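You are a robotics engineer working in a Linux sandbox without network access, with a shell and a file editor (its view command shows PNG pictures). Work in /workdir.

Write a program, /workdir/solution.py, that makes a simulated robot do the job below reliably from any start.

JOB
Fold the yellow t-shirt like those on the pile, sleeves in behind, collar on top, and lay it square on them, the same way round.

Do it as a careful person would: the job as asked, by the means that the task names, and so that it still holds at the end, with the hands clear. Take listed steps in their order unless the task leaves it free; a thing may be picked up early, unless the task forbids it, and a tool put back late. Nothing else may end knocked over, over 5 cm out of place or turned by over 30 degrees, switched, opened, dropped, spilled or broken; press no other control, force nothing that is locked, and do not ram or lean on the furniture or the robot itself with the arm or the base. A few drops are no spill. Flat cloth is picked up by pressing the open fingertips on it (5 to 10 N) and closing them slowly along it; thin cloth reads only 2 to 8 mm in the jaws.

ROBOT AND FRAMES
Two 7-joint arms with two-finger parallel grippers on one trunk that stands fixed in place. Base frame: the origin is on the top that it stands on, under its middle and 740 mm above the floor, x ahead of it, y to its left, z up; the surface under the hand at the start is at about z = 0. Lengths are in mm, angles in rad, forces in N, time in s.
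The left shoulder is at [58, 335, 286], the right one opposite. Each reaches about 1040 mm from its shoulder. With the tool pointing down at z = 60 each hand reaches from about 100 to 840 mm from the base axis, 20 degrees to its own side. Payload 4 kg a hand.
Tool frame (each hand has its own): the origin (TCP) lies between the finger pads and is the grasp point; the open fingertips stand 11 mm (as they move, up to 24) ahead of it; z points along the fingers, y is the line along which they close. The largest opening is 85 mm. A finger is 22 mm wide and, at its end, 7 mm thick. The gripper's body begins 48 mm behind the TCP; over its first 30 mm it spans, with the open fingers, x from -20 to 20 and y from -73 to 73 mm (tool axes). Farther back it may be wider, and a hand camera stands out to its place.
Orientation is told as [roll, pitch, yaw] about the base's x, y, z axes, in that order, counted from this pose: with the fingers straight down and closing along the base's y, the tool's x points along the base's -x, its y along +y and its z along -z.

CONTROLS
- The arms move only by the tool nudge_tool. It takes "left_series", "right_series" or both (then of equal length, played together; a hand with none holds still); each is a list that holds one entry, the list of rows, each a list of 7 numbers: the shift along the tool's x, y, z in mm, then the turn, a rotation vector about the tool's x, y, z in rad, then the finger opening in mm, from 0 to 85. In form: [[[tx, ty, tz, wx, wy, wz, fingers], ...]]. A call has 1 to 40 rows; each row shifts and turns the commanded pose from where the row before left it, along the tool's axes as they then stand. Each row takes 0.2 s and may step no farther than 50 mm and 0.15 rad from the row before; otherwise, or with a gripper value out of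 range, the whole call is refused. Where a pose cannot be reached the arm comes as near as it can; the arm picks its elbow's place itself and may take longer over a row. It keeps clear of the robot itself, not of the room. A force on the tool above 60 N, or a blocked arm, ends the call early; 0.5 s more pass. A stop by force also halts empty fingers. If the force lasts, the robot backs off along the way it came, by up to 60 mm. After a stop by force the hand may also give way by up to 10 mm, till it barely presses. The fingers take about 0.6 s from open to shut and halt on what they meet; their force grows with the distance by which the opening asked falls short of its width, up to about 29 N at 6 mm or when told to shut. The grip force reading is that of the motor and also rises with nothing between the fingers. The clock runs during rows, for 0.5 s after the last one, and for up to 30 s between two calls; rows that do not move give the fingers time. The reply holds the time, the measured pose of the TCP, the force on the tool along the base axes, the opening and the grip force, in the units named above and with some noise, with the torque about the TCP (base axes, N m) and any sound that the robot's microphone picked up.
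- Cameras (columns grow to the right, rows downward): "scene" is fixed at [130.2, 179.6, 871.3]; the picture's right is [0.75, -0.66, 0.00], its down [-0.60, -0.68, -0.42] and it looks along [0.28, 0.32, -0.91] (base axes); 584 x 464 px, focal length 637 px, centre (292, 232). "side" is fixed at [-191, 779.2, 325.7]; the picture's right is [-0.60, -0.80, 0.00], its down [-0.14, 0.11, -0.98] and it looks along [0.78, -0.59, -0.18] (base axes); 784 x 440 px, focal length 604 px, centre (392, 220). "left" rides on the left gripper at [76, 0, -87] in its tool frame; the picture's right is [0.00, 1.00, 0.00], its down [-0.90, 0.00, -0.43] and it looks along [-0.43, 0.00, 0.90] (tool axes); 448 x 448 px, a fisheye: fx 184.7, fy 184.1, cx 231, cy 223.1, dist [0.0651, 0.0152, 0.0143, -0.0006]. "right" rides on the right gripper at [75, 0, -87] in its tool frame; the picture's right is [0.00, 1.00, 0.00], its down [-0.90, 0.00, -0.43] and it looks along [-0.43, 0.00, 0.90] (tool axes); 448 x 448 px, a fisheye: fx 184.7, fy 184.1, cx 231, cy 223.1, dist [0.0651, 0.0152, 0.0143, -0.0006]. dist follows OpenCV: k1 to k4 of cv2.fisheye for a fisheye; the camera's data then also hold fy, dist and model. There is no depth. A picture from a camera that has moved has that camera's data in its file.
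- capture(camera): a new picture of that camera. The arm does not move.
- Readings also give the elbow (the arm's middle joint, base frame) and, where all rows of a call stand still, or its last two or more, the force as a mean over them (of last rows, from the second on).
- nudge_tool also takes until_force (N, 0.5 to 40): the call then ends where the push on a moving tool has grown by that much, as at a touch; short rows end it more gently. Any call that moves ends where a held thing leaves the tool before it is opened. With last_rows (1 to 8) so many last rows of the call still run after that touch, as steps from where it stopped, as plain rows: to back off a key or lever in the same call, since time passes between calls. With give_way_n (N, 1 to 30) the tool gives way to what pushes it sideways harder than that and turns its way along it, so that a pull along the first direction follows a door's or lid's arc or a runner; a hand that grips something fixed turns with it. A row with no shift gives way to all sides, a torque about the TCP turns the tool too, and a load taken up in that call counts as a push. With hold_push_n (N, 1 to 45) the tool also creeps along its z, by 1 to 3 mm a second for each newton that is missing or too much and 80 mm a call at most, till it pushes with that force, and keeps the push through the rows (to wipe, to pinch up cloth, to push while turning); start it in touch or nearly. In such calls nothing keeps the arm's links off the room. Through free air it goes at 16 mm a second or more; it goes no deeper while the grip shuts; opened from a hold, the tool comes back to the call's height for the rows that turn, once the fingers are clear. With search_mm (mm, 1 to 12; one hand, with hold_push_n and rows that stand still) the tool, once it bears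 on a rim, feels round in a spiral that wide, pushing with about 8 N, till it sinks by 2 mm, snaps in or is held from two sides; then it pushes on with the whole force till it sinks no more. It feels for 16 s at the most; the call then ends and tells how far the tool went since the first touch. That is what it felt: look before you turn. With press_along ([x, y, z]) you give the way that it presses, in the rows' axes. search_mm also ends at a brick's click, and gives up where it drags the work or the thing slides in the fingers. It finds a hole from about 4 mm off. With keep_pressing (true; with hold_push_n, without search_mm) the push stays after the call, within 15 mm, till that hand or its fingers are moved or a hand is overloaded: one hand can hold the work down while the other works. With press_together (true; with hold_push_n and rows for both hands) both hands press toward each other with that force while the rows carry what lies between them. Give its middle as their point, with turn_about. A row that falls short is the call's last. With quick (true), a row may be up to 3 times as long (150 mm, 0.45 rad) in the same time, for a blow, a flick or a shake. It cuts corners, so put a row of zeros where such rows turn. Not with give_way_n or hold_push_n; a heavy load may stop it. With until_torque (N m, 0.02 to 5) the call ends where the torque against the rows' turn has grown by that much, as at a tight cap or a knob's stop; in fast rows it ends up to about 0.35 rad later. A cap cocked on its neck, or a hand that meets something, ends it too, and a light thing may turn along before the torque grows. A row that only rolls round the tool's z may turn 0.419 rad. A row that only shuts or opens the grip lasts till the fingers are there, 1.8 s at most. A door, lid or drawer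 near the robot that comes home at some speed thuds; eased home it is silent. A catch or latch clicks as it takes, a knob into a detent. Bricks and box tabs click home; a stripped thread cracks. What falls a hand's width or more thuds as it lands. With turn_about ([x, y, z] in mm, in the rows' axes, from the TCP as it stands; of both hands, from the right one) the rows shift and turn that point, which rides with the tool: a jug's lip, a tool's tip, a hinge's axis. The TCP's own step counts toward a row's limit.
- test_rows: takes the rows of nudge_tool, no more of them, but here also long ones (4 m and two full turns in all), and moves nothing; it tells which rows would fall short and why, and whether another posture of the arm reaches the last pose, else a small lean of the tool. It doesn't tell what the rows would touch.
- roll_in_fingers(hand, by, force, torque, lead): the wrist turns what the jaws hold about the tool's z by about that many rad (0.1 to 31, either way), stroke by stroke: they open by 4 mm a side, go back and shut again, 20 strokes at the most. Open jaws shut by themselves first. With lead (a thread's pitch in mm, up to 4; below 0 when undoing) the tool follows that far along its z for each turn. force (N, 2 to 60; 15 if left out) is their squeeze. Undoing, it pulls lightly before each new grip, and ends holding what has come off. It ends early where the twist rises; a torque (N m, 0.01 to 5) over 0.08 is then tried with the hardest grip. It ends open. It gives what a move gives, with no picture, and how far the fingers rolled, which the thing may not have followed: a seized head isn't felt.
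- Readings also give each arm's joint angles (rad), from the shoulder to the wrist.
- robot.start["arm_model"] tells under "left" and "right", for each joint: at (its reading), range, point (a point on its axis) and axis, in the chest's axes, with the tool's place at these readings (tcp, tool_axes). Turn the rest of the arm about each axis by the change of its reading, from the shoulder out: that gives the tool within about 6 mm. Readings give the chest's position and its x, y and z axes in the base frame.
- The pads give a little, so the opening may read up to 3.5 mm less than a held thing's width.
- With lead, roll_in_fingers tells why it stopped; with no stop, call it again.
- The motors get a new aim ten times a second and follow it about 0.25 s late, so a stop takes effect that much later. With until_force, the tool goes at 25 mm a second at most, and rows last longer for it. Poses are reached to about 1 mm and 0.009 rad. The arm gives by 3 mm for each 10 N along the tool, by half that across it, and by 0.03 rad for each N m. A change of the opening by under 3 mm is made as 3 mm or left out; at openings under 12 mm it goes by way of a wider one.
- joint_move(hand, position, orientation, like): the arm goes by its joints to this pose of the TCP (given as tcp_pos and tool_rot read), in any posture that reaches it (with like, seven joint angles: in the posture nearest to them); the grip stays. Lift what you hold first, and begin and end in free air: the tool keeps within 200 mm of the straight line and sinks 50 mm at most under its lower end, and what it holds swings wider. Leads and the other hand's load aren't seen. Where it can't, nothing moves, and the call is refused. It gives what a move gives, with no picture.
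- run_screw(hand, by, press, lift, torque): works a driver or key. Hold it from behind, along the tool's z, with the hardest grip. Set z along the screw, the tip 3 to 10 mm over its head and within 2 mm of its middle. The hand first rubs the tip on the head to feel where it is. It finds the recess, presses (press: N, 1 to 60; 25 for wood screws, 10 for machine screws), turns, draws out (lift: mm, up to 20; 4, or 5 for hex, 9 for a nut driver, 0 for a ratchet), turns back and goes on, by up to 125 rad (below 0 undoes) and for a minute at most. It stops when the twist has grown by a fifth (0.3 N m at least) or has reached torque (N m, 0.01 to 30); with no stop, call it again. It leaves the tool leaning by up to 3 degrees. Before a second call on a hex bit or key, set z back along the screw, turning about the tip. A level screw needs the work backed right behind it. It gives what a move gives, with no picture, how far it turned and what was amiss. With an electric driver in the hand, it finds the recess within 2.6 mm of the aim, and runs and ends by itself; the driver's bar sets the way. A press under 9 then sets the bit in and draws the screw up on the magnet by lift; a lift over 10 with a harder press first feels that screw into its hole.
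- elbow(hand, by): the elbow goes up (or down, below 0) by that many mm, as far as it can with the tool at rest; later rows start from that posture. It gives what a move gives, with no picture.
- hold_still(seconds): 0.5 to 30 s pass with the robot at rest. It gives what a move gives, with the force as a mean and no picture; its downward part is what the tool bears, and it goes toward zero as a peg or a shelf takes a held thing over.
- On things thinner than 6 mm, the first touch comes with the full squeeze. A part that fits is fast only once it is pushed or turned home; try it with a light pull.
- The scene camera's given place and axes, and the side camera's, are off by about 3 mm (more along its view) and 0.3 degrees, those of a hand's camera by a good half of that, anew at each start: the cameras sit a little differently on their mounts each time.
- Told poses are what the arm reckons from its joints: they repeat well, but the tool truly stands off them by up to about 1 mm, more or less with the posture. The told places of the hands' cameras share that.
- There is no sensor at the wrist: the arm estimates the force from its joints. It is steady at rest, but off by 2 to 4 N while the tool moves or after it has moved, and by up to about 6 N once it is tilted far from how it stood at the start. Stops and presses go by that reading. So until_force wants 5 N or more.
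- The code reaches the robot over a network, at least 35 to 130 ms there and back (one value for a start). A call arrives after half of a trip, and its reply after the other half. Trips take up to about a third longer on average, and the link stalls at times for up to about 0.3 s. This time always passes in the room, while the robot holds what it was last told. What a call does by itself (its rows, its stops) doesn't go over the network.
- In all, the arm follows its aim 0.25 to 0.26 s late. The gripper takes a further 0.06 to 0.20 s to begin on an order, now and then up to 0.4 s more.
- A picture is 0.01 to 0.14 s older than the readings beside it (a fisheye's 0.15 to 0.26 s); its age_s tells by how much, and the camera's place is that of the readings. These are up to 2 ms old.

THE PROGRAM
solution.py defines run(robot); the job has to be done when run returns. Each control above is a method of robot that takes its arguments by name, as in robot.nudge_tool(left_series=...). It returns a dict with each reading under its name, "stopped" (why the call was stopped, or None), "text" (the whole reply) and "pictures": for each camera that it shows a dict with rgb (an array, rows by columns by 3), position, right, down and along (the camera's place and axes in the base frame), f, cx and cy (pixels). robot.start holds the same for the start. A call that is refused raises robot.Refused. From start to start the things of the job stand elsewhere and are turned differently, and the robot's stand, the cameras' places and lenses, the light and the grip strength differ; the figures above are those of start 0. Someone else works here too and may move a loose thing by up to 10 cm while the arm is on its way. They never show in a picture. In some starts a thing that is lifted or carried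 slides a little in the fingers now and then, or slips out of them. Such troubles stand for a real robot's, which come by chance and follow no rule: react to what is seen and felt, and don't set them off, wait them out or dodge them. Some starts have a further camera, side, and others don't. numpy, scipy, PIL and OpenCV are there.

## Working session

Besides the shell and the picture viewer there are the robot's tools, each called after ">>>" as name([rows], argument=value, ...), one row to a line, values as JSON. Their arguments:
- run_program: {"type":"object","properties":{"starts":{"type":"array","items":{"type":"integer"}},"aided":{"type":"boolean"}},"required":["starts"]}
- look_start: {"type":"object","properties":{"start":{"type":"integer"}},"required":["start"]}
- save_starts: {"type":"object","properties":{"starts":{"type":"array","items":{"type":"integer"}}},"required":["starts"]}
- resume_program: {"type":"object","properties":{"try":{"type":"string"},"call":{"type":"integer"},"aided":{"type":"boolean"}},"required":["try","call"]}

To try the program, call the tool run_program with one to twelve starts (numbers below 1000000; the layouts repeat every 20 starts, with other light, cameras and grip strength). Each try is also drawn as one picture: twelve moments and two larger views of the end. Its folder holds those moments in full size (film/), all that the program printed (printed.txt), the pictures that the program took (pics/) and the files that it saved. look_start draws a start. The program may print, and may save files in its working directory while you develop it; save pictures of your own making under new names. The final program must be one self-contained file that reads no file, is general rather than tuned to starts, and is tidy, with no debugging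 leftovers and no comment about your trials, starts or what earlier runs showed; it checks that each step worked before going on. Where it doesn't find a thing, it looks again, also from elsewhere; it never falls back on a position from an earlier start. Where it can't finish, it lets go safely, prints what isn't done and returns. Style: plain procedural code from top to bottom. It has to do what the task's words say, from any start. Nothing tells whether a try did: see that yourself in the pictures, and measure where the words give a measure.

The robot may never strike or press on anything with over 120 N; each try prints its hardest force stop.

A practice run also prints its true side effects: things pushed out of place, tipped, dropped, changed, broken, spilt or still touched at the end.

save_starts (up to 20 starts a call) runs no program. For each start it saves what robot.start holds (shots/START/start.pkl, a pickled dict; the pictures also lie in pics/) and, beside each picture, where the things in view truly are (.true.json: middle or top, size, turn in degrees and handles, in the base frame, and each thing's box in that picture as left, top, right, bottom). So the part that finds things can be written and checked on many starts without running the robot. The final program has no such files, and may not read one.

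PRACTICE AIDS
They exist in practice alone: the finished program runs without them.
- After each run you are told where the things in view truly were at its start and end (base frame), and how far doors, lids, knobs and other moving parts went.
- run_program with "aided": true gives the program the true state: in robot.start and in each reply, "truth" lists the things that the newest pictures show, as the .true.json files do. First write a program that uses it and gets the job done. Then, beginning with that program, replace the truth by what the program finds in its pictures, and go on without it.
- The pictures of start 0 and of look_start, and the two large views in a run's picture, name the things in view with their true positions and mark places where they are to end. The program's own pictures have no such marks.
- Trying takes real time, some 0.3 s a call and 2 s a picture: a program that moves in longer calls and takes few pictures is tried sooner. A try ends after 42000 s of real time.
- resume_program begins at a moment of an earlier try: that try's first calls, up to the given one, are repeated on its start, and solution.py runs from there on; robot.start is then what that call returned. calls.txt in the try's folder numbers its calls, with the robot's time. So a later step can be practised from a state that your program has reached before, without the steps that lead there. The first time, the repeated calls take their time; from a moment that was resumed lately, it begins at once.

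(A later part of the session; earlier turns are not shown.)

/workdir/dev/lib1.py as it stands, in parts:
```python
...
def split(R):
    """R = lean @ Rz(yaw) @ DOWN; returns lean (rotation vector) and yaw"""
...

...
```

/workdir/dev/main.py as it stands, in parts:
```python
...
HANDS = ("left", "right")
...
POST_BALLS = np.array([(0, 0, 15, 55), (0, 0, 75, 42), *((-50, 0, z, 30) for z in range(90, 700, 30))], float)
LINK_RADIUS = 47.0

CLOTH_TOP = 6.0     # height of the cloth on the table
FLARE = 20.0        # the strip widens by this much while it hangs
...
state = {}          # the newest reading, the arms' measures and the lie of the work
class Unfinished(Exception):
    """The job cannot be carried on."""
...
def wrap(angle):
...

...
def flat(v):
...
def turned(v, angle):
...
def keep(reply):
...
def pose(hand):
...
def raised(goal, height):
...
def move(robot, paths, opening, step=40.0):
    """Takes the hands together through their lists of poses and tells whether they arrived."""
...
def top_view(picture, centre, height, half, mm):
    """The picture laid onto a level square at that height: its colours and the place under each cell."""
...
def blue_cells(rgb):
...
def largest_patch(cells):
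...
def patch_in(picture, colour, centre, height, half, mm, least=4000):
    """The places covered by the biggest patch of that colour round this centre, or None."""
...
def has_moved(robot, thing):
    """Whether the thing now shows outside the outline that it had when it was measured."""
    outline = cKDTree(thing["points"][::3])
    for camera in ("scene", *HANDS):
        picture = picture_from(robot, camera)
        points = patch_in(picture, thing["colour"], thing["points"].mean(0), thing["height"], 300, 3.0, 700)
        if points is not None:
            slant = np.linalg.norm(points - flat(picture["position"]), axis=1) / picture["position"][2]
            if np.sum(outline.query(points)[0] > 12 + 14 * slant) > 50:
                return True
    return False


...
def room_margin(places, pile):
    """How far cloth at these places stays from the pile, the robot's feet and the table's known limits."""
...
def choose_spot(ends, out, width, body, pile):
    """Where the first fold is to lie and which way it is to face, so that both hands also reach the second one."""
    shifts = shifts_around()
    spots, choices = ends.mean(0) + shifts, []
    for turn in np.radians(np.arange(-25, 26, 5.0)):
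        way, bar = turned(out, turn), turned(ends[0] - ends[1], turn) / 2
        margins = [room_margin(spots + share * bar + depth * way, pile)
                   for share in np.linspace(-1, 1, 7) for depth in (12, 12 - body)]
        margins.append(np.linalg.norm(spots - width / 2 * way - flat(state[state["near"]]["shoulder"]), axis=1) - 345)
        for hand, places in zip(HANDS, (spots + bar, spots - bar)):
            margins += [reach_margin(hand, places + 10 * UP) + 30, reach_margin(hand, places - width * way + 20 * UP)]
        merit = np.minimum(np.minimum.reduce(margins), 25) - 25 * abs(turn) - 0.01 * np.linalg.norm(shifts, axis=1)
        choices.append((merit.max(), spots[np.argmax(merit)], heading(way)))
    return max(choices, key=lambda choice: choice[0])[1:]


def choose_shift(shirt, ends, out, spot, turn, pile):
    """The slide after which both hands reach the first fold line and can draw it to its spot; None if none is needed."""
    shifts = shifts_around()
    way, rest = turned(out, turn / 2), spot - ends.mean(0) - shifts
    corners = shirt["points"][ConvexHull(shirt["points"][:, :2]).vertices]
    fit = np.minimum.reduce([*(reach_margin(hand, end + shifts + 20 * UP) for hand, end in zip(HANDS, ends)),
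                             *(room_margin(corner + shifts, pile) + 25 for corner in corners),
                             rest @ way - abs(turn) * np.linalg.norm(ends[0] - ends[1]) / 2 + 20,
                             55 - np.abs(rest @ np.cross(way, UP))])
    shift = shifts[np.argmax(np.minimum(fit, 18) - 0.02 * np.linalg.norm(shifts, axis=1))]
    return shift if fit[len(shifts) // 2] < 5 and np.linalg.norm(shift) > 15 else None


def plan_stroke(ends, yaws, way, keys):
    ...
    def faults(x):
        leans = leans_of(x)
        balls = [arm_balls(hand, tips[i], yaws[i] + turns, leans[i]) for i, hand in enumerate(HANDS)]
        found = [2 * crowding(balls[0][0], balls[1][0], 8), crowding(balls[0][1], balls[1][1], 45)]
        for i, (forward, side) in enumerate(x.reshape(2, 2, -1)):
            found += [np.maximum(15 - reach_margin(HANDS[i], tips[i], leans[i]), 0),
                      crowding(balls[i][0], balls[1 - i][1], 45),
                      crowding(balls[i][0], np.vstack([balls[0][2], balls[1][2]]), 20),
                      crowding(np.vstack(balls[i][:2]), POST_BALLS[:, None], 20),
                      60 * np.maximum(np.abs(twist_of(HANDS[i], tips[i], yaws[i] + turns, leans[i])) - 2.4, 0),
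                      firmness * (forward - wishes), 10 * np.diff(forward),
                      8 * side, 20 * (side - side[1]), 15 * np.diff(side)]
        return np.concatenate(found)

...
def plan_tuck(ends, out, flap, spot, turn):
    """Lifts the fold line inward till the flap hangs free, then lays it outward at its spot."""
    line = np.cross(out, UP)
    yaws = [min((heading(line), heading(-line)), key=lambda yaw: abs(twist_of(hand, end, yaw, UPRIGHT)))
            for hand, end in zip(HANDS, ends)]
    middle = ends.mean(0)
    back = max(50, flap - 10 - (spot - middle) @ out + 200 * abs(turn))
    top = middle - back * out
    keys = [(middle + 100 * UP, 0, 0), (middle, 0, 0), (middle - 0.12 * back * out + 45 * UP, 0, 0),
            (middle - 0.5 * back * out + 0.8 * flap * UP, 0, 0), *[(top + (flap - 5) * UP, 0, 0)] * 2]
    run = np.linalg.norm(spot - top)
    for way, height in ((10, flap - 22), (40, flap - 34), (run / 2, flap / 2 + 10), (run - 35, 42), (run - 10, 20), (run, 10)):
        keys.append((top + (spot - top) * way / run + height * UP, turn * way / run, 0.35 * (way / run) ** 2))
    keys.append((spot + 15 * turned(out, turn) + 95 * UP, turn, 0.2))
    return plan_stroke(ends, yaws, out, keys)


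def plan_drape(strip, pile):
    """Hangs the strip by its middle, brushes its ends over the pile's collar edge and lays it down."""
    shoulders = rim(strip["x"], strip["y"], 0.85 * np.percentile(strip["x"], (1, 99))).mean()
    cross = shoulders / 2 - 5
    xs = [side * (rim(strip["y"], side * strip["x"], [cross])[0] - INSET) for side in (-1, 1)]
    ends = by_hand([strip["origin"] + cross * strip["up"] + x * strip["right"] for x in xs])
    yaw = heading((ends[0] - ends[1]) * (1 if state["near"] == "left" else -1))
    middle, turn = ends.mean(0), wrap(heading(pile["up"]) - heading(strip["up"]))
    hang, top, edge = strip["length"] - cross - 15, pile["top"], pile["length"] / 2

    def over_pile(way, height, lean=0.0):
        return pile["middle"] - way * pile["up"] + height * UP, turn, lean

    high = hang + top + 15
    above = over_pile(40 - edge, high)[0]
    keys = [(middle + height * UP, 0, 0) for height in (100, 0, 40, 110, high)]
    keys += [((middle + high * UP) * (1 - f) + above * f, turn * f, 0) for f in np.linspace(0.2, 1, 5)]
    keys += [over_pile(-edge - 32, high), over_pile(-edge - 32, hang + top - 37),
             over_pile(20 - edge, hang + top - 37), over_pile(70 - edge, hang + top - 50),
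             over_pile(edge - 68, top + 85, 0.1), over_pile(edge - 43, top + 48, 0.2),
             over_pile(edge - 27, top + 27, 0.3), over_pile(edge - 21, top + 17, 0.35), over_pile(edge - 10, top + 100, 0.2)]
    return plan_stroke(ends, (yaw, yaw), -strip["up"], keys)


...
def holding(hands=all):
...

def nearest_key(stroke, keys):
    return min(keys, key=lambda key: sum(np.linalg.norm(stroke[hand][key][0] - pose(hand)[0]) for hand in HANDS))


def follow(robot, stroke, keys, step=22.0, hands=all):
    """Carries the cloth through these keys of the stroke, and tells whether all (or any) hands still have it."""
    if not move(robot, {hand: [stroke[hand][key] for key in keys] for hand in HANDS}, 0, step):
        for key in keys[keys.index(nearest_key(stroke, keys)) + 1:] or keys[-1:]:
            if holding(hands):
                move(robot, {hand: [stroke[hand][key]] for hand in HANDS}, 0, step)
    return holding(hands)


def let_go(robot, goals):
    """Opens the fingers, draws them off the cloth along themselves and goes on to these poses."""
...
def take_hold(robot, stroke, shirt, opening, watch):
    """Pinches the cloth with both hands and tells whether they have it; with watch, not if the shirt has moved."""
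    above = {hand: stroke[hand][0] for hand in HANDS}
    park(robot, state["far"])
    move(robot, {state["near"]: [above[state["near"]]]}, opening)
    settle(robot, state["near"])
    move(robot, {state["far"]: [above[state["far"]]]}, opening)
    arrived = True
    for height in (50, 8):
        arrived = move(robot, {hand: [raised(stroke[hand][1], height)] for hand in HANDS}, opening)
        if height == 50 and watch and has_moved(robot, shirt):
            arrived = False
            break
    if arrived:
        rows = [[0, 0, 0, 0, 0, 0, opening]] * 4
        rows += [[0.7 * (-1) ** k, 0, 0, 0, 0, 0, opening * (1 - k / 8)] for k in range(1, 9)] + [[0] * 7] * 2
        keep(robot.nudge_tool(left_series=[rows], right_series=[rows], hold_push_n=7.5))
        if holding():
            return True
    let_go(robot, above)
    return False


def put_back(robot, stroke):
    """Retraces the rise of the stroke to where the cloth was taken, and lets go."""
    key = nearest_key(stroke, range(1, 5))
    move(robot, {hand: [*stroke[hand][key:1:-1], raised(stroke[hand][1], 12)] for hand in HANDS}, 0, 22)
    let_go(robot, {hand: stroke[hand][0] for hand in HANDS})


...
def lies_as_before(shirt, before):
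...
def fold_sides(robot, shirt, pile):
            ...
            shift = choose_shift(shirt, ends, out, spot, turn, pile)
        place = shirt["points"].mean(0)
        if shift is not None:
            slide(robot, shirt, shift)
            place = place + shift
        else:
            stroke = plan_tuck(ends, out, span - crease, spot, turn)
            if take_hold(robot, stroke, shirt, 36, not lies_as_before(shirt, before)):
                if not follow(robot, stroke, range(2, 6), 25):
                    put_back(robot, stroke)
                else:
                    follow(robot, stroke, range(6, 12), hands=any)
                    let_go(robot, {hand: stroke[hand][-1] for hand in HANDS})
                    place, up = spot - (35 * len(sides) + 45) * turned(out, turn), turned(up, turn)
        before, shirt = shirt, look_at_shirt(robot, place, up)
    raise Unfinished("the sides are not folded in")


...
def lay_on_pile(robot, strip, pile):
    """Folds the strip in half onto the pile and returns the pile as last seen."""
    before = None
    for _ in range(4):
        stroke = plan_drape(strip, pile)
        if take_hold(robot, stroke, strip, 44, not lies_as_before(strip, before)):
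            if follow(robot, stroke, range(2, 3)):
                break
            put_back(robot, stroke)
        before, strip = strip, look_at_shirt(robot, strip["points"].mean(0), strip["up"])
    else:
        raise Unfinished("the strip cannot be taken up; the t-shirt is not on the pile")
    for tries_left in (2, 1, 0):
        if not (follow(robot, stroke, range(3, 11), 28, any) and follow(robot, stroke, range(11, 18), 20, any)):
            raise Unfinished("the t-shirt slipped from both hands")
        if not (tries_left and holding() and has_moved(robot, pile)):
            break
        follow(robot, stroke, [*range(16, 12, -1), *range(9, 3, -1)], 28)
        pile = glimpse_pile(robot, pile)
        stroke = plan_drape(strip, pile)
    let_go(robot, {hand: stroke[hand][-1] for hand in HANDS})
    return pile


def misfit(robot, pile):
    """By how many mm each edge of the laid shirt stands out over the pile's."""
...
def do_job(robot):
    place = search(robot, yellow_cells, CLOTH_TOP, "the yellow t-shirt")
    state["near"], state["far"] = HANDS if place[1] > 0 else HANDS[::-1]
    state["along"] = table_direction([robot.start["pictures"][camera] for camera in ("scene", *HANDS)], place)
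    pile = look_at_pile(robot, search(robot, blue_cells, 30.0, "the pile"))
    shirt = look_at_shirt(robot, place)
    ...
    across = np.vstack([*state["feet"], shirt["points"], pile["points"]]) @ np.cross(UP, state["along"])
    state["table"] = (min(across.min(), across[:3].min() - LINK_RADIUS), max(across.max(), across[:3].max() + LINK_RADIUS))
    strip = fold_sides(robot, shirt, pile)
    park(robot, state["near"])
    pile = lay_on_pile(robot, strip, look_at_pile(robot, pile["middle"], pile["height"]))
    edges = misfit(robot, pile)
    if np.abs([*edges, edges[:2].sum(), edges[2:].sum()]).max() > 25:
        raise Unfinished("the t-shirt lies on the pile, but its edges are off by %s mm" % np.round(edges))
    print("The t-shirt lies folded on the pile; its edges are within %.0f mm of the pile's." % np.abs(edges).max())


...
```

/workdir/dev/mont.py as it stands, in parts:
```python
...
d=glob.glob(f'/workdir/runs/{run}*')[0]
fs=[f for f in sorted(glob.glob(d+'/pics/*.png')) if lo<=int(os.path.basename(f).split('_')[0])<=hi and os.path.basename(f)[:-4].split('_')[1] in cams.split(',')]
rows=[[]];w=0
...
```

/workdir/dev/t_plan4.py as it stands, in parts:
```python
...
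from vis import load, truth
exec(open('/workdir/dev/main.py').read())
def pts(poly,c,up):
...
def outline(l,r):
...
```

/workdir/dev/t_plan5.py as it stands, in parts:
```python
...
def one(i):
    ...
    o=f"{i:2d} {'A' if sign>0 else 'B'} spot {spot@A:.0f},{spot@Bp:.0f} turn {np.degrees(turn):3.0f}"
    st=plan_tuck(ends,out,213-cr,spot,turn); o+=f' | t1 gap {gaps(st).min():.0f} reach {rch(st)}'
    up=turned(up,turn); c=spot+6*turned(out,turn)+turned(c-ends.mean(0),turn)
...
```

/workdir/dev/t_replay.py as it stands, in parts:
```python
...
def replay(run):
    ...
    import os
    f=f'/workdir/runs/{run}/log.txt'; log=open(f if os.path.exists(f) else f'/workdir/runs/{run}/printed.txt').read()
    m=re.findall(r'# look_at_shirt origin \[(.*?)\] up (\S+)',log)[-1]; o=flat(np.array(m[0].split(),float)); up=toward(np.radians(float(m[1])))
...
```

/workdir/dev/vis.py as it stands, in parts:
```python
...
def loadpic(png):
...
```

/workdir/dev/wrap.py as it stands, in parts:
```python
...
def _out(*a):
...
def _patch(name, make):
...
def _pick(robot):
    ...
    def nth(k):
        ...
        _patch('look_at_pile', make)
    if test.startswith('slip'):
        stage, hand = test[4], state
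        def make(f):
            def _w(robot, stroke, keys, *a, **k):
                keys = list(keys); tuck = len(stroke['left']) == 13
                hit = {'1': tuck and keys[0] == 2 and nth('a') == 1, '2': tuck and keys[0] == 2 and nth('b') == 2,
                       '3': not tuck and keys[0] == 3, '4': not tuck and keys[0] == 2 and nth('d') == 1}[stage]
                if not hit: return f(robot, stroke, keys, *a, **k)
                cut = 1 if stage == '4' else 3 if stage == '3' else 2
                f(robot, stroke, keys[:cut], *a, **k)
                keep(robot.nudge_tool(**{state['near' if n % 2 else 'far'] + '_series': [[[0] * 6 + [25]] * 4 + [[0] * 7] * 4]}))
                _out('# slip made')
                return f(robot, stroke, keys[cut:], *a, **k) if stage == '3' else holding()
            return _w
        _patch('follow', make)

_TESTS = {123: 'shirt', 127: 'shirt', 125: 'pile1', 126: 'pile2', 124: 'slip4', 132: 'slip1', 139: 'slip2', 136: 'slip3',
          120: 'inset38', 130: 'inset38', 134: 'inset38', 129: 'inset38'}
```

```bash
cd /workdir; python - <<'E'
p='/workdir/dev/t_plan5.py'; s=open(p).read()
s=s.replace('''    st=plan_tuck(ends,out,213-cr,spot,turn); o+=''','''    way,bar=turned(out,turn),turned(ends[0]-ends[1],turn)/2
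    pl=np.array([spot+sh_*bar+12*way for sh_ in np.linspace(-1,1,15)]); off=pl-pile['middle']
    o+=' pilegap %.0f room %.0f'%(np.hypot(np.maximum(np.abs(off @ pile["right"]) - pile["width"] / 2, 0),np.maximum(np.abs(off @ pile["up"]) - pile["length"] / 2, 0)).min(), room_margin(np.vstack([pl,pl-(cr+133)*way]),pile).min())
    st=plan_tuck(ends,out,213-cr,spot,turn); o+=''')
open(p,'w').write(s)
E
sed -i 's/balls\[1\]\[1\], 45)/balls[1][1], 55)/; s/balls\[1 - i\]\[1\], 45)/balls[1 - i][1], 55)/' dev/main.py
OMP_NUM_THREADS=1 python dev/t_plan5.py
```

```text
 0 A spot 431,86 turn -25 pilegap 106 room 30 | t1 gap 199 reach 15/15 | t2 gap 225 reach 67/15 | dist 378 gaps 55 55 55 reach 14/78 lean 0.58/0.40 shift -62,51
 1 A spot 423,90 turn -25 pilegap 103 room 23 | t1 gap 166 reach 15/15 | t2 gap 224 reach 57/15 | dist 373 gaps 61 101 98 reach 14/97 lean 0.50/0.34 shift -11,147
 2 A spot 433,86 turn -10 pilegap 108 room 26 | t1 gap 211 reach 15/15 | t2 gap 226 reach 68/15 | dist 378 gaps 56 100 114 reach 15/88 lean 0.49/0.34 shift -17,130
 3 B spot 438,68 turn  15 pilegap 30 room 10 | t1 gap 213 reach 15/15 | t2 gap 227 reach 64/15 | dist 369 gaps 55 60 154 reach 25/81 lean 0.49/0.36 shift -57,0
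 4 B spot 427,86 turn  20 pilegap 130 room 24 | t1 gap 208 reach 15/15 | t2 gap 225 reach 62/15 | dist 376 gaps 55 59 110 reach 25/15 lean 0.48/0.35
 5 A spot 414,122 turn -15 pilegap 67 room 29 | t1 gap 195 reach 15/15 | t2 gap 221 reach 60/15 | dist 391 gaps 58 59 55 reach 15/102 lean 0.49/0.34 shift -34,45
 6 B spot 433,83 turn  15 pilegap 88 room 28 | t1 gap 216 reach 15/15 | t2 gap 226 reach 68/15 | dist 379 gaps 56 110 156 reach 39/49 lean 0.48/0.37
 7 A spot 430,91 turn -25 pilegap 151 room 30 | t1 gap 179 reach 15/15 | t2 gap 225 reach 65/15 | dist 380 gaps 55 71 99 reach 15/75 lean 0.54/0.26 shift -40,175
 8 A spot 431,90 turn -10 pilegap 82 room 29 | t1 gap 206 reach 15/15 | t2 gap 225 reach 64/15 | dist 379 gaps 55 55 53 reach 15/83 lean 0.45/0.55 shift -40,40
 9 A spot 415,111 turn -25 pilegap 117 room 23 | t1 gap 149 reach 15/15 | t2 gap 221 reach 54/15 | dist 382 gaps 67 95 60 reach 15/87 lean 0.57/0.25 shift -51,175
10 A spot 431,92 turn   0 pilegap 173 room 26 | t1 gap 206 reach 15/15 | t2 gap 225 reach 69/15 | dist 382 gaps 55 66 80 reach 15/68 lean 0.62/0.23 shift -28,74
11 B spot 433,84 turn  10 pilegap 208 room 30 | t1 gap 209 reach 15/15 | t2 gap 226 reach 71/15 | dist 380 gaps 55 106 145 reach 95/15 lean 0.54/0.59 shift 96,17
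12 A spot 424,90 turn  -5 pilegap 107 room 31 | t1 gap 199 reach 15/15 | t2 gap 224 reach 57/15 | dist 374 gaps 55 57 55 reach 15/91 lean 0.48/0.32 shift -23,113
13 B spot 425,90 turn  20 pilegap 147 room 24 | t1 gap 194 reach 15/15 | t2 gap 224 reach 65/15 | dist 379 gaps 55 99 153 reach 101/15 lean 0.58/0.31 shift 23,-11
14 B spot 424,97 turn  25 pilegap 316 room 24 | t1 gap 171 reach 15/15 | t2 gap 223 reach 62/15 | dist 382 gaps 55 104 130 reach 99/14 lean 0.36/0.67 shift 215,23
15 B spot 436,84 turn  15 pilegap 115 room 22 | t1 gap 212 reach 15/15 | t2 gap 226 reach 70/15 | dist 380 gaps 57 99 163 reach 37/15 lean 0.38/0.46
16 A spot 448,71 turn -25 pilegap 130 room 29 | t1 gap 221 reach 15/15 | t2 gap 229 reach 84/15 | dist 380 gaps 45 56 106 reach 14/6 lean 0.53/0.34 shift -6,164
17 A spot 422,93 turn -10 pilegap 98 room 29 | t1 gap 200 reach 15/15 | t2 gap 224 reach 59/15 | dist 376 gaps 64 121 119 reach 15/55 lean 0.25/0.40 shift -23,79
18 B spot 430,86 turn  20 pilegap 82 room 29 | t1 gap 202 reach 15/15 | t2 gap 225 reach 70/15 | dist 380 gaps 55 55 95 reach 105/15 lean 0.49/0.36 shift -57,-23
19 A spot 449,68 turn -25 pilegap 61 room 28 | t1 gap 210 reach 15/15 | t2 gap 229 reach 85/15 | dist 379 gaps 55 62 62 reach 15/84 lean 0.48/0.39 shift -40,96
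```

```bash
cd /workdir; sed -i 's/balls\[1\]\[1\], 55)/balls[1][1], 45)/; s/balls\[1 - i\]\[1\], 55)/balls[1 - i][1], 45)/' dev/main.py
ls runs/014_start126/pics | tr '\n' ' ' | cut -c1-2500; echo; tail -32 runs/014_start126/calls.txt | cut -c1-140; cat dev/vis.py; cat dev/final.py
```

```text
000_left.json 000_left.png 000_right.json 000_right.png 000_scene.json 000_scene.png 000_side.json 000_side.png 001_scene.json 001_scene.png 002_left.json 002_left.png 003_right.json 003_right.png 004_scene.json 004_scene.png 005_left.json 005_left.png 006_right.json 006_right.png 010_left.json 010_left.png 013_left.json 013_left.png 016_left.json 016_left.png 023_right.json 023_right.png 028_scene.json 028_scene.png 029_left.json 029_left.png 030_right.json 030_right.png 036_side.json 036_side.png 039_side.json 039_side.png 045_right.json 045_right.png 050_scene.json 050_scene.png 051_left.json 051_left.png 052_right.json 052_right.png 057_side.json 057_side.png 060_side.json 060_side.png 066_right.json 066_right.png 071_left.json 071_left.png 078_scene.json 078_scene.png 079_left.json 079_left.png 080_right.json 080_right.png 086_side.json 086_side.png 089_side.json 089_side.png 091_side.json 091_side.png 092_scene.json 092_scene.png 093_left.json 093_left.png 094_right.json 094_right.png 102_left.json 102_left.png 103_side.json 103_side.png 107_left.json 107_left.png 110_left.json 110_left.png 113_left.json 113_left.png 114_scene.json 114_scene.png 

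65 106.6 s capture
66 106.7 s capture
67 107.7 s nudge_tool
68 116.1 s nudge_tool
69 117.1 s nudge_tool
70 118.1 s nudge_tool
71 118.2 s capture
72 124.1 s nudge_tool
73 124.2 s capture
74 128.4 s nudge_tool
75 128.5 s capture
76 128.6 s capture
77 128.7 s capture
78 128.8 s capture
79 131.4 s nudge_tool
80 133.3 s nudge_tool
81 137.0 s nudge_tool
82 138.8 s nudge_tool
83 140.0 s nudge_tool
84 141.1 s hold_still
85 141.2 s capture
86 141.3 s capture
87 143.4 s nudge_tool
88 144.5 s hold_still
89 144.6 s capture
90 147.1 s nudge_tool
91 148.2 s hold_still
92 148.3 s capture
93 149.9 s nudge_tool
94 151.0 s hold_still
95 151.1 s capture
96 151.2 s capture
import numpy as np, cv2, pickle, json, glob
def project(pic, P):
    P=np.asarray(P,float)
    d=P-np.asarray(pic['position'],float)
    x=d@np.asarray(pic['right'],float); y=d@np.asarray(pic['down'],float); z=d@np.asarray(pic['along'],float)
    if pic.get('model')=='fisheye':
        r=np.hypot(x,y); th=np.arctan2(r,z); k=pic['dist']
        td=th*(1+k[0]*th**2+k[1]*th**4+k[2]*th**6+k[3]*th**8)
        s=td/np.maximum(r,1e-9)
        u=pic['cx']+pic['f']*x*s; v=pic['cy']+pic.get('fy',pic['f'])*y*s
        ok=th<1.3
    else:
        ok=z>1
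        zz=np.where(ok,z,1)
        u=pic['cx']+pic['f']*x/zz; v=pic['cy']+pic.get('fy',pic['f'])*y/zz
    return np.where(ok,u,-1e3),np.where(ok,v,-1e3)
def ortho(pic, origin, ex, ey, w, h, mm=1.0, z=0.0):
    """image col along ex, row along ey; origin at centre"""
    a=(np.arange(w)-w/2)*mm; b=(np.arange(h)-h/2)*mm
    A,B=np.meshgrid(a,b)
    P=np.zeros((h,w,3)); P[...,0]=origin[0]+A*ex[0]+B*ey[0]; P[...,1]=origin[1]+A*ex[1]+B*ey[1]; P[...,2]=z
    u,v=project(pic,P)
    return cv2.remap(pic['rgb'],u.astype(np.float32),v.astype(np.float32),cv2.INTER_LINEAR)
def load(i):
    return pickle.load(open(f'/workdir/shots/{i}/start.pkl','rb'))
def truth(i):
    T={}
    for f in glob.glob(f'/workdir/shots/{i}/pics/*.true.json'):
        for t in json.load(open(f))['things']: T[t['name']]=t
    return T
def loadpic(png):
    p=json.load(open(png[:-4]+'.json'))
    p['rgb']=cv2.imread(png)[:,:,::-1].copy()
    return p
import sys, glob, json, os, re, cv2, numpy as np
sys.path.insert(0,'/workdir/dev')
from vis import loadpic, truth, ortho
import base as b
# usage: final.py out run... : last overhead picture of each run in the true pile's frame
def pile_of(n):
    T=truth(n%20); p=T.get('folded blue t-shirt')
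    if p is None: return np.array([111,145,0.]), np.radians(143+90), None
    return b.flat(p['centre']), np.radians(p['yaw']+90), T.get('folded green t-shirt')
ims=[]
for run in sys.argv[2:]:
    n=int(run.split('start')[1]); c,a,g=pile_of(n); up=b.toward(a); r=np.cross(up,b.UP)
    best=None
    for f in sorted(glob.glob(f'/workdir/runs/{run}/pics/*_[lr]*.png'))[-4:]:
        p=loadpic(f); d=np.linalg.norm(b.flat(p['position'])-c)
        if p['position'][2]>250 and (best is None or d<=best[0]+5): best=(d,p)
    p=best[1]; K=0.55; N=480
    rgb=ortho(p,c,r,-up,N,N,K,z=50); m=b.largest_patch(b.yellow_cells(cv2.GaussianBlur(rgb.astype(np.float32),(0,0),1.2)))
    im=np.clip(rgb[:,:,::-1]*(200/max(np.percentile(rgb[...,0][m],70),1) if m.any() else 1),0,255).astype(np.uint8).copy()
    px=lambda x,y:(int(N/2+x/K),int(N/2-y/K))
    cv2.rectangle(im,px(-81.5,89),px(81.5,-89),(255,0,0),1)
    txt=''
    if m.any():
        yy,xx=np.nonzero(m); x=(xx-N/2)*K; y=(N/2-yy)*K
        rect=cv2.minAreaRect(np.c_[x,y].astype(np.float32)); ang=(rect[2]+45)%90-45
        txt='L%+.0f R%+.0f T%+.0f B%+.0f  %.0fx%.0f f%.2f a%.0f'%(-x.min()-81.5,x.max()-81.5,y.max()-89,-y.min()-89,np.ptp(x),np.ptp(y),m.sum()*K*K/np.ptp(x)/np.ptp(y),ang)
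    print(run,txt)
    cv2.putText(im,run,(5,18),0,0.6,(0,0,255),2); cv2.putText(im,txt,(5,472),0,0.6,(0,0,255),2); ims.append(im)
while len(ims)%4 and len(ims)>4: ims.append(ims[0]*0)
cv2.imwrite('/workdir/pics/'+sys.argv[1],np.vstack([np.hstack(ims[i:i+4]) for i in range(0,len(ims),4)]))
```

```bash
cd /workdir; cat > dev/t_moved.py <<'E'
import sys, glob, os; sys.path.insert(0,'/workdir/dev')
from vis import loadpic, truth
exec(open('/workdir/dev/main.py').read())
import re
for run in sorted(glob.glob('/workdir/runs/01[234]_*')):
    f=run+'/log.txt'; log=open(f if os.path.exists(f) else run+'/printed.txt').read()
    m=re.findall(r'# look_at_pile middle \[(.*?)\] dir (\S+) size \S+ \S+ top (\S+)',log)
    if len(m)<2: continue
    mid=flat(np.array(m[-1][0].split(),float)); h=float(m[-1][2])-8
    pics=sorted(glob.glob(run+'/pics/*.png')); names=[p.split('_')[-1][:-4] for p in pics]
    tri=[i for i in range(4,len(pics)-2) if names[i:i+3]==['scene','left','right']]
    # pile picture: last hand picture over the pile before the final triple
    best=None
    for p in pics[:tri[-1]]:
        if p.endswith(('left.png','right.png')):
            P=loadpic(p)
            if np.linalg.norm(flat(P['position'])-mid)<70 and abs(P['position'][2]-h-300)<6: best=P
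    if best is None: print(run,'none'); continue
    pts=patch_in(best,blue_cells,mid,h,220,1.0); tree=cKDTree(pts[::3]); o=[]
    def score(P):
        q=patch_in(P,blue_cells,pts.mean(0),h,300,3.0,0)
        if q is None: return '-'
        sl=np.linalg.norm(q-flat(P['position']),axis=1)/P['position'][2]
        return '%d/%d'%(len(q)*9,np.sum(tree.query(q)[0]>12+14*sl))
    print(os.path.basename(run),[score(loadpic(p)) for p in pics[tri[-1]:tri[-1]+3]],'end',[(n[0],score(loadpic(p))) for p,n in zip(pics[tri[-1]+3:],names[tri[-1]+3:]) if n!='side'])
E
python dev/t_moved.py
```

```text
012_start40 ['-', '-', '-'] end [('r', '-'), ('r', '-'), ('r', '-'), ('r', '-'), ('s', '-')]
012_start41 ['-', '-', '-'] end [('r', '-'), ('r', '-'), ('r', '-'), ('r', '-'), ('s', '-')]
012_start42 ['-', '-', '-'] end [('r', '-'), ('r', '-'), ('r', '-'), ('r', '-'), ('s', '-')]
012_start45 ['270/30', '-', '-'] end [('r', '-'), ('r', '-'), ('r', '-'), ('r', '-'), ('s', '-')]
012_start46 ['-', '-', '-'] end [('l', '-'), ('l', '-'), ('l', '-'), ('l', '-'), ('s', '-')]
012_start49 ['-', '-', '-'] end [('r', '-'), ('r', '-'), ('r', '-'), ('r', '-'), ('s', '-')]
012_start50 ['-', '-', '-'] end [('r', '-'), ('r', '-'), ('r', '-'), ('r', '-'), ('s', '-')]
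012_start52 ['-', '-', '-'] end [('r', '-'), ('r', '-'), ('r', '-'), ('r', '-'), ('s', '-')]
012_start53 ['-', '1179/0', '117/0'] end [('l', '-'), ('l', '-'), ('l', '-'), ('l', '-'), ('s', '-')]
012_start55 ['-', '-', '-'] end [('l', '-'), ('l', '-'), ('l', '-'), ('l', '-'), ('s', '-')]
012_start58 ['-', '-', '117/0'] end [('l', '-'), ('l', '-'), ('l', '-'), ('l', '-'), ('s', '-')]
012_start59 ['-', '-', '-'] end [('r', '-'), ('r', '-'), ('r', '-'), ('r', '-'), ('s', '-')]
013_start100 ['-', '-', '-'] end [('r', '-'), ('r', '-'), ('r', '-'), ('r', '-'), ('s', '-')]
013_start113 ['-', '-', '621/0'] end [('l', '-'), ('l', '-'), ('l', '-'), ('l', '-'), ('s', '-')]
013_start115 ['-', '1071/0', '-'] end [('l', '-'), ('l', '-'), ('l', '-'), ('l', '-'), ('s', '117/13')]
013_start119 ['-', '-', '-'] end [('r', '-'), ('r', '-'), ('r', '-'), ('r', '-'), ('s', '-')]
013_start60 ['-', '-', '-'] end [('r', '-'), ('r', '-'), ('r', '-'), ('r', '-'), ('s', '-')]
013_start73 ['-', '792/0', '279/0'] end [('l', '-'), ('l', '-'), ('l', '-'), ('l', '-'), ('s', '-')]
013_start75 ['-', '-', '117/0'] end [('l', '-'), ('l', '-'), ('l', '-'), ('l', '-'), ('s', '-')]
013_start79 ['-', '-', '-'] end [('r', '-'), ('r', '-'), ('r', '-'), ('r', '-'), ('s', '-')]
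013_start80 ['-', '-', '-'] end [('r', '-'), ('r', '-'), ('r', '-'), ('r', '-'), ('s', '-')]
013_start93 ['-', '1242/0', '396/0'] end [('l', '-'), ('l', '-'), ('l', '-'), ('l', '-'), ('s', '-')]
013_start95 ['-', '117/0', '252/0'] end [('l', '-'), ('l', '-'), ('l', '-'), ('l', '-'), ('s', '-')]
013_start99 ['-', '-', '-'] end [('r', '-'), ('r', '-'), ('r', '-'), ('r', '-'), ('s', '981/109')]
014_start120 ['-', '891/99', '-'] end [('r', '-'), ('r', '-'), ('r', '189/21'), ('r', '-'), ('s', '162/18')]
014_start123 ['-', '-', '-'] end [('l', '-'), ('l', '-'), ('l', '-'), ('l', '-'), ('s', '-')]
014_start124 ['-', '117/0', '117/0'] end [('l', '-'), ('l', '-'), ('l', '-'), ('l', '-'), ('s', '-')]
014_start125 ['-', '-', '-'] end [('r', '-'), ('r', '-'), ('r', '-'), ('r', '-'), ('s', '-')]
014_start126 ['1179/0', '2259/0', '-'] end [('l', '6066/0'), ('l', '8091/0'), ('l', '5769/0'), ('l', '8109/0'), ('s', '1314/0')]
014_start127 ['-', '-', '-'] end [('r', '-'), ('r', '-'), ('r', '-'), ('r', '-'), ('s', '342/38')]
014_start129 ['-', '-', '-'] end [('r', '-'), ('r', '-'), ('r', '-'), ('r', '-'), ('s', '-')]
014_start130 ['-', '-', '-'] end [('r', '-'), ('r', '-'), ('r', '-'), ('r', '-'), ('s', '-')]
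014_start134 ['-', '-', '648/0'] end [('l', '-'), ('l', '-'), ('l', '-'), ('l', '-'), ('s', '-')]
014_start136 ['23499/0', '621/0', '-'] end [('r', '5301/0'), ('r', '3141/0'), ('r', '6228/0'), ('r', '5634/0'), ('s', '4077/0')]
```

```bash
cd /workdir; cat > /tmp/v.py <<'E'
import sys, glob, os, re; sys.path.insert(0,'/workdir/dev')
from vis import loadpic, truth
exec(open('/workdir/dev/main.py').read())
ims=[]
for run,which in (('014_start120',1),('013_start99',-1),('012_start45',0),('014_start127',-1)):
    run='/workdir/runs/'+run
    f=run+'/log.txt'; log=open(f if os.path.exists(f) else run+'/printed.txt').read()
    m=re.findall(r'# look_at_pile middle \[(.*?)\] dir (\S+) size \S+ \S+ top (\S+)',log)
    mid=flat(np.array(m[-1][0].split(),float)); h=float(m[-1][2])-8
    pics=sorted(glob.glob(run+'/pics/*.png')); names=[p.split('_')[-1][:-4] for p in pics]
    tri=[i for i in range(4,len(pics)-2) if names[i:i+3]==['scene','left','right']]
    P=loadpic(pics[tri[-1]+which] if which>=0 else pics[-1])
    rgb,pl=top_view(P,mid,h,300,3.0); pa=largest_patch(blue_cells(rgb))
    print(run,(pl[pa].mean(0)-mid).round())
    im=cv2.resize(np.clip(rgb,0,255).astype(np.uint8),None,fx=2,fy=2); c,_=cv2.findContours(cv2.resize(pa.astype(np.uint8),None,fx=2,fy=2),0,1); cv2.drawContours(im,c,-1,(255,0,0),1)
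    ims.append(im[:,:,::-1])
cv2.imwrite('/workdir/pics/v.png',np.hstack(ims))
E
python /tmp/v.py
```

```text
/workdir/runs/014_start120 [-271. -131.    0.]
/workdir/runs/013_start99 [-284.  203.    0.]
/workdir/runs/012_start45 [-292.  168.    0.]
/workdir/runs/014_start127 [-178.  203.    0.]
```

View /workdir/pics/v.png

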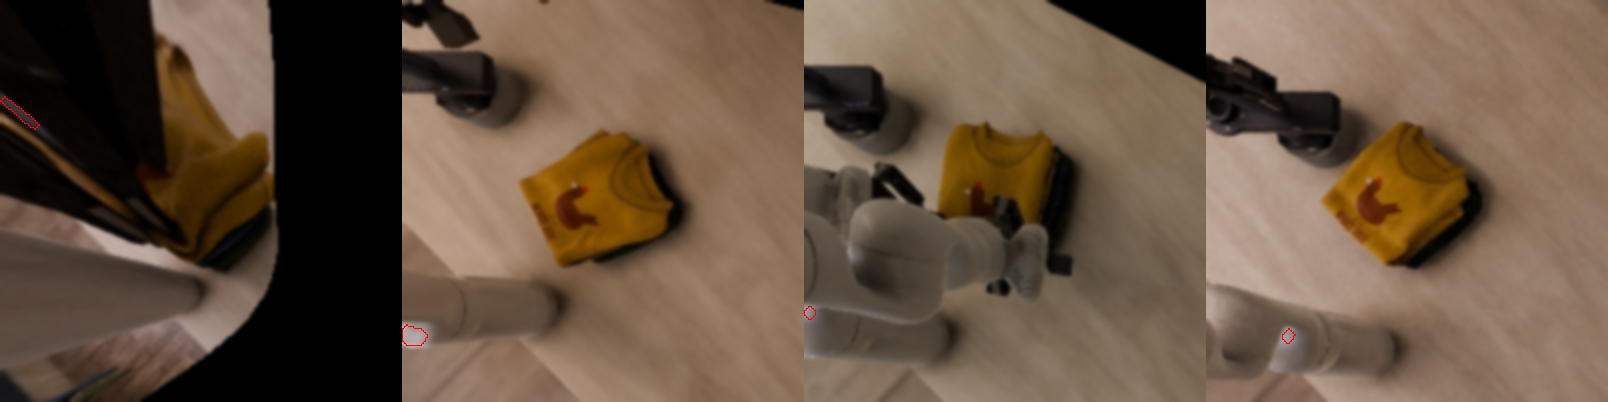

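```bash
cd /workdir; python - <<'E'
p='/workdir/dev/main.py'; s=open(p).read()
def rep(a,b):
    global s
    assert s.count(a)==1,(s.count(a),a)
    s=s.replace(a,b)
rep('''            if np.sum(outline.query(points)[0] > 12 + 14 * slant) > 50:
''','''            outside = outline.query(points)[0]
            if np.sum((outside > 12 + 14 * slant) & (outside < 110)) > 50:
''')
rep('''Whether the thing now shows outside the outline''','''Whether the thing now shows just outside the outline''')
rep('''    """Pinches the cloth with both hands and tells whether they have it; with watch, not if the shirt has moved."""''',
    '''    """Pinches the cloth and lifts it a little; tells whether both hands have it. With watch, not if it has moved."""''')
rep('''        if holding():
            return True
    let_go(robot, above)
    return False


def put_back(robot, stroke):
    """Retraces the rise of the stroke to where the cloth was taken, and lets go."""
    key = nearest_key(stroke, range(1, 5))
    move(robot, {hand: [*stroke[hand][key:1:-1], raised(stroke[hand][1], 12)] for hand in HANDS}, 0, 22)
    let_go(robot, {hand: stroke[hand][0] for hand in HANDS})
''','''        if holding():
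            if follow(robot, stroke, [2]):
                return True
            move(robot, {hand: [raised(stroke[hand][1], 12)] for hand in HANDS}, 0, 22)
    let_go(robot, above)
    return False
''')
rep('''                if not follow(robot, stroke, range(2, 6), 25):
                    put_back(robot, stroke)
                else:
                    follow(robot, stroke, range(6, 12), hands=any)
                    let_go(robot, {hand: stroke[hand][-1] for hand in HANDS})
                    place, up = spot - (35 * len(sides) + 45) * turned(out, turn), turned(up, turn)
''','''                if follow(robot, stroke, range(3, 6), 25, any):
                    follow(robot, stroke, range(6, 12), 22, any)
                    place, up = spot - (35 * len(sides) + 45) * turned(out, turn), turned(up, turn)
                    let_go(robot, {hand: stroke[hand][-1] for hand in HANDS})
                else:
                    let_go(robot, {hand: raised(pose(hand), 40) for hand in HANDS})
''')
rep('''        if take_hold(robot, stroke, strip, 44, not lies_as_before(strip, before)):
            if follow(robot, stroke, range(2, 3)):
                break
            put_back(robot, stroke)
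''','''        if take_hold(robot, stroke, strip, 44, not lies_as_before(strip, before)):
            break
''')
rep('''    edges = misfit(robot, pile)
''','''    edges = misfit(robot, pile)
    if has_moved(robot, pile):
        raise Unfinished("the pile has moved, and the t-shirt does not cover it")
''')
rep('''def nearest_key(stroke, keys):
    return min(keys, key=lambda key: sum(np.linalg.norm(stroke[hand][key][0] - pose(hand)[0]) for hand in HANDS))


''','')
rep('''        for key in keys[keys.index(nearest_key(stroke, keys)) + 1:] or keys[-1:]:
''','''        gaps = [sum(np.linalg.norm(stroke[hand][key][0] - pose(hand)[0]) for hand in HANDS) for key in keys]
        for key in keys[np.argmin(gaps) + 1:] or keys[-1:]:
''')
open(p,'w').write(s)

p='/workdir/dev/wrap.py'; s=open(p).read()
i=s.index("    if test.startswith('slip'):")
s=s[:i]+'''    if test.startswith('slip'):
        stage = test[4]
        def make(f):
            def _w(robot, stroke, keys, *a, **k):
                keys = list(keys); tuck = len(stroke['left']) == 13
                hit = {'1': lambda: tuck and keys[0] == 3 and nth('a') == 1, '2': lambda: tuck and keys[0] == 3 and nth('b') == 2,
                       '5': lambda: tuck and keys[0] == 2 and nth('e') == 1,
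                       '3': lambda: not tuck and keys[0] == 3, '4': lambda: not tuck and keys[0] == 2 and nth('d') == 1}[stage]()
                if not hit: return f(robot, stroke, keys, *a, **k)
                cut = 3 if stage == '3' else 1
                f(robot, stroke, keys[:cut], *a, **k)
                keep(robot.nudge_tool(**{state['near' if n % 2 else 'far'] + '_series': [[[0] * 6 + [25]] * 4 + [[0] * 7] * 4]}))
                _out('# slip made')
                return f(robot, stroke, keys[cut:], *a, **k) if stage in '123' else holding()
            return _w
        _patch('follow', make)

_TESTS = {146: 'pile2', 152: 'slip1', 159: 'slip2', 148: 'slip5'}
'''
open(p,'w').write(s)
E
awk 'length>120{print FILENAME":"FNR": "length}' dev/main.py; python -m pyflakes dev/main.py 2>&1 | head; grep -n "_log('has_moved'" dev/wrap.py
```

```text
dev/main.py:510: 121
dev/main.py:567: 127
dev/main.py:593: 125
dev/main.py:761: 123
python3.13: No module named pyflakes
61:_log('has_moved', lambda r, *a: r)
```

```bash
cd /workdir; python - <<'E'
p='/workdir/dev/main.py'; s=open(p).read()
def rep(a,b):
    global s
    assert s.count(a)==1,(s.count(a),a)
    s=s.replace(a,b)
rep('''The slide after which both hands reach the first fold line and can draw it to its spot; None if none is needed.''','''The slide after which both hands reach the first fold line and can draw it to its spot; None if needless.''')
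rep('''    for way, height in ((10, flap - 22), (40, flap - 34), (run / 2, flap / 2 + 10), (run - 35, 42), (run - 10, 20), (run, 10)):
''','''    for way, height in ((10, flap - 22), (40, flap - 34), (run / 2, flap / 2 + 10),
                        (run - 35, 42), (run - 10, 20), (run, 10)):
''')
rep('''             over_pile(edge - 27, top + 27, 0.3), over_pile(edge - 21, top + 17, 0.35), over_pile(edge - 10, top + 100, 0.2)]
''','''             over_pile(edge - 27, top + 27, 0.3), over_pile(edge - 21, top + 17, 0.35),
             over_pile(edge - 10, top + 100, 0.2)]
''')
rep('''    state["table"] = (min(across.min(), across[:3].min() - LINK_RADIUS), max(across.max(), across[:3].max() + LINK_RADIUS))
''','''    state["table"] = (min(across.min(), across[:3].min() - LINK_RADIUS),
                      max(across.max(), across[:3].max() + LINK_RADIUS))
''')
rep('''        margins.append(np.linalg.norm(spots - width / 2 * way - flat(state[state["near"]]["shoulder"]), axis=1) - 345)
''','''        margins.append(np.linalg.norm(spots - width / 2 * way - near_foot, axis=1) - ELBOW_ROOM)
''')
rep('''    spots, choices = ends.mean(0) + shifts, []
''','''    spots, near_foot, choices = ends.mean(0) + shifts, flat(state[state["near"]]["shoulder"]), []
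''')
rep('''LINK_RADIUS = 47.0
''','''LINK_RADIUS = 47.0
ELBOW_ROOM = 345.0  # both hands fit side by side no nearer than this to an arm's foot
''')
open(p,'w').write(s)
E
awk 'length>120{print FILENAME":"FNR": "length}' dev/main.py; python -c "
import ast,sys
src=open('/workdir/dev/main.py').read(); t=ast.parse(src)
names=[n.name for n in t.body if isinstance(n,ast.FunctionDef)]
import re
print([n for n in names if len(re.findall(r'\b'+n+r'\b',src))<2])"
OMP_NUM_THREADS=1 python dev/t_plan5.py 0 3 8 16; cat dev/main.py dev/wrap.py > solution.py
```

```text
[]
 0 A spot 431,86 turn -25 pilegap 106 room 30 | t1 gap 199 reach 15/15 | t2 gap 225 reach 67/15 | dist 378 gaps 45 51 45 reach 15/72 lean 0.59/0.34 shift -62,51
 3 B spot 438,68 turn  15 pilegap 30 room 10 | t1 gap 213 reach 15/15 | t2 gap 227 reach 64/15 | dist 369 gaps 45 82 155 reach 24/77 lean 0.48/0.37 shift -57,0
 8 A spot 431,90 turn -10 pilegap 82 room 29 | t1 gap 206 reach 15/15 | t2 gap 225 reach 64/15 | dist 379 gaps 47 49 44 reach 15/77 lean 0.46/0.40 shift -40,40
16 A spot 448,71 turn -25 pilegap 130 room 29 | t1 gap 221 reach 15/15 | t2 gap 229 reach 84/15 | dist 380 gaps 45 52 106 reach 14/72 lean 0.53/0.33 shift -6,164
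```

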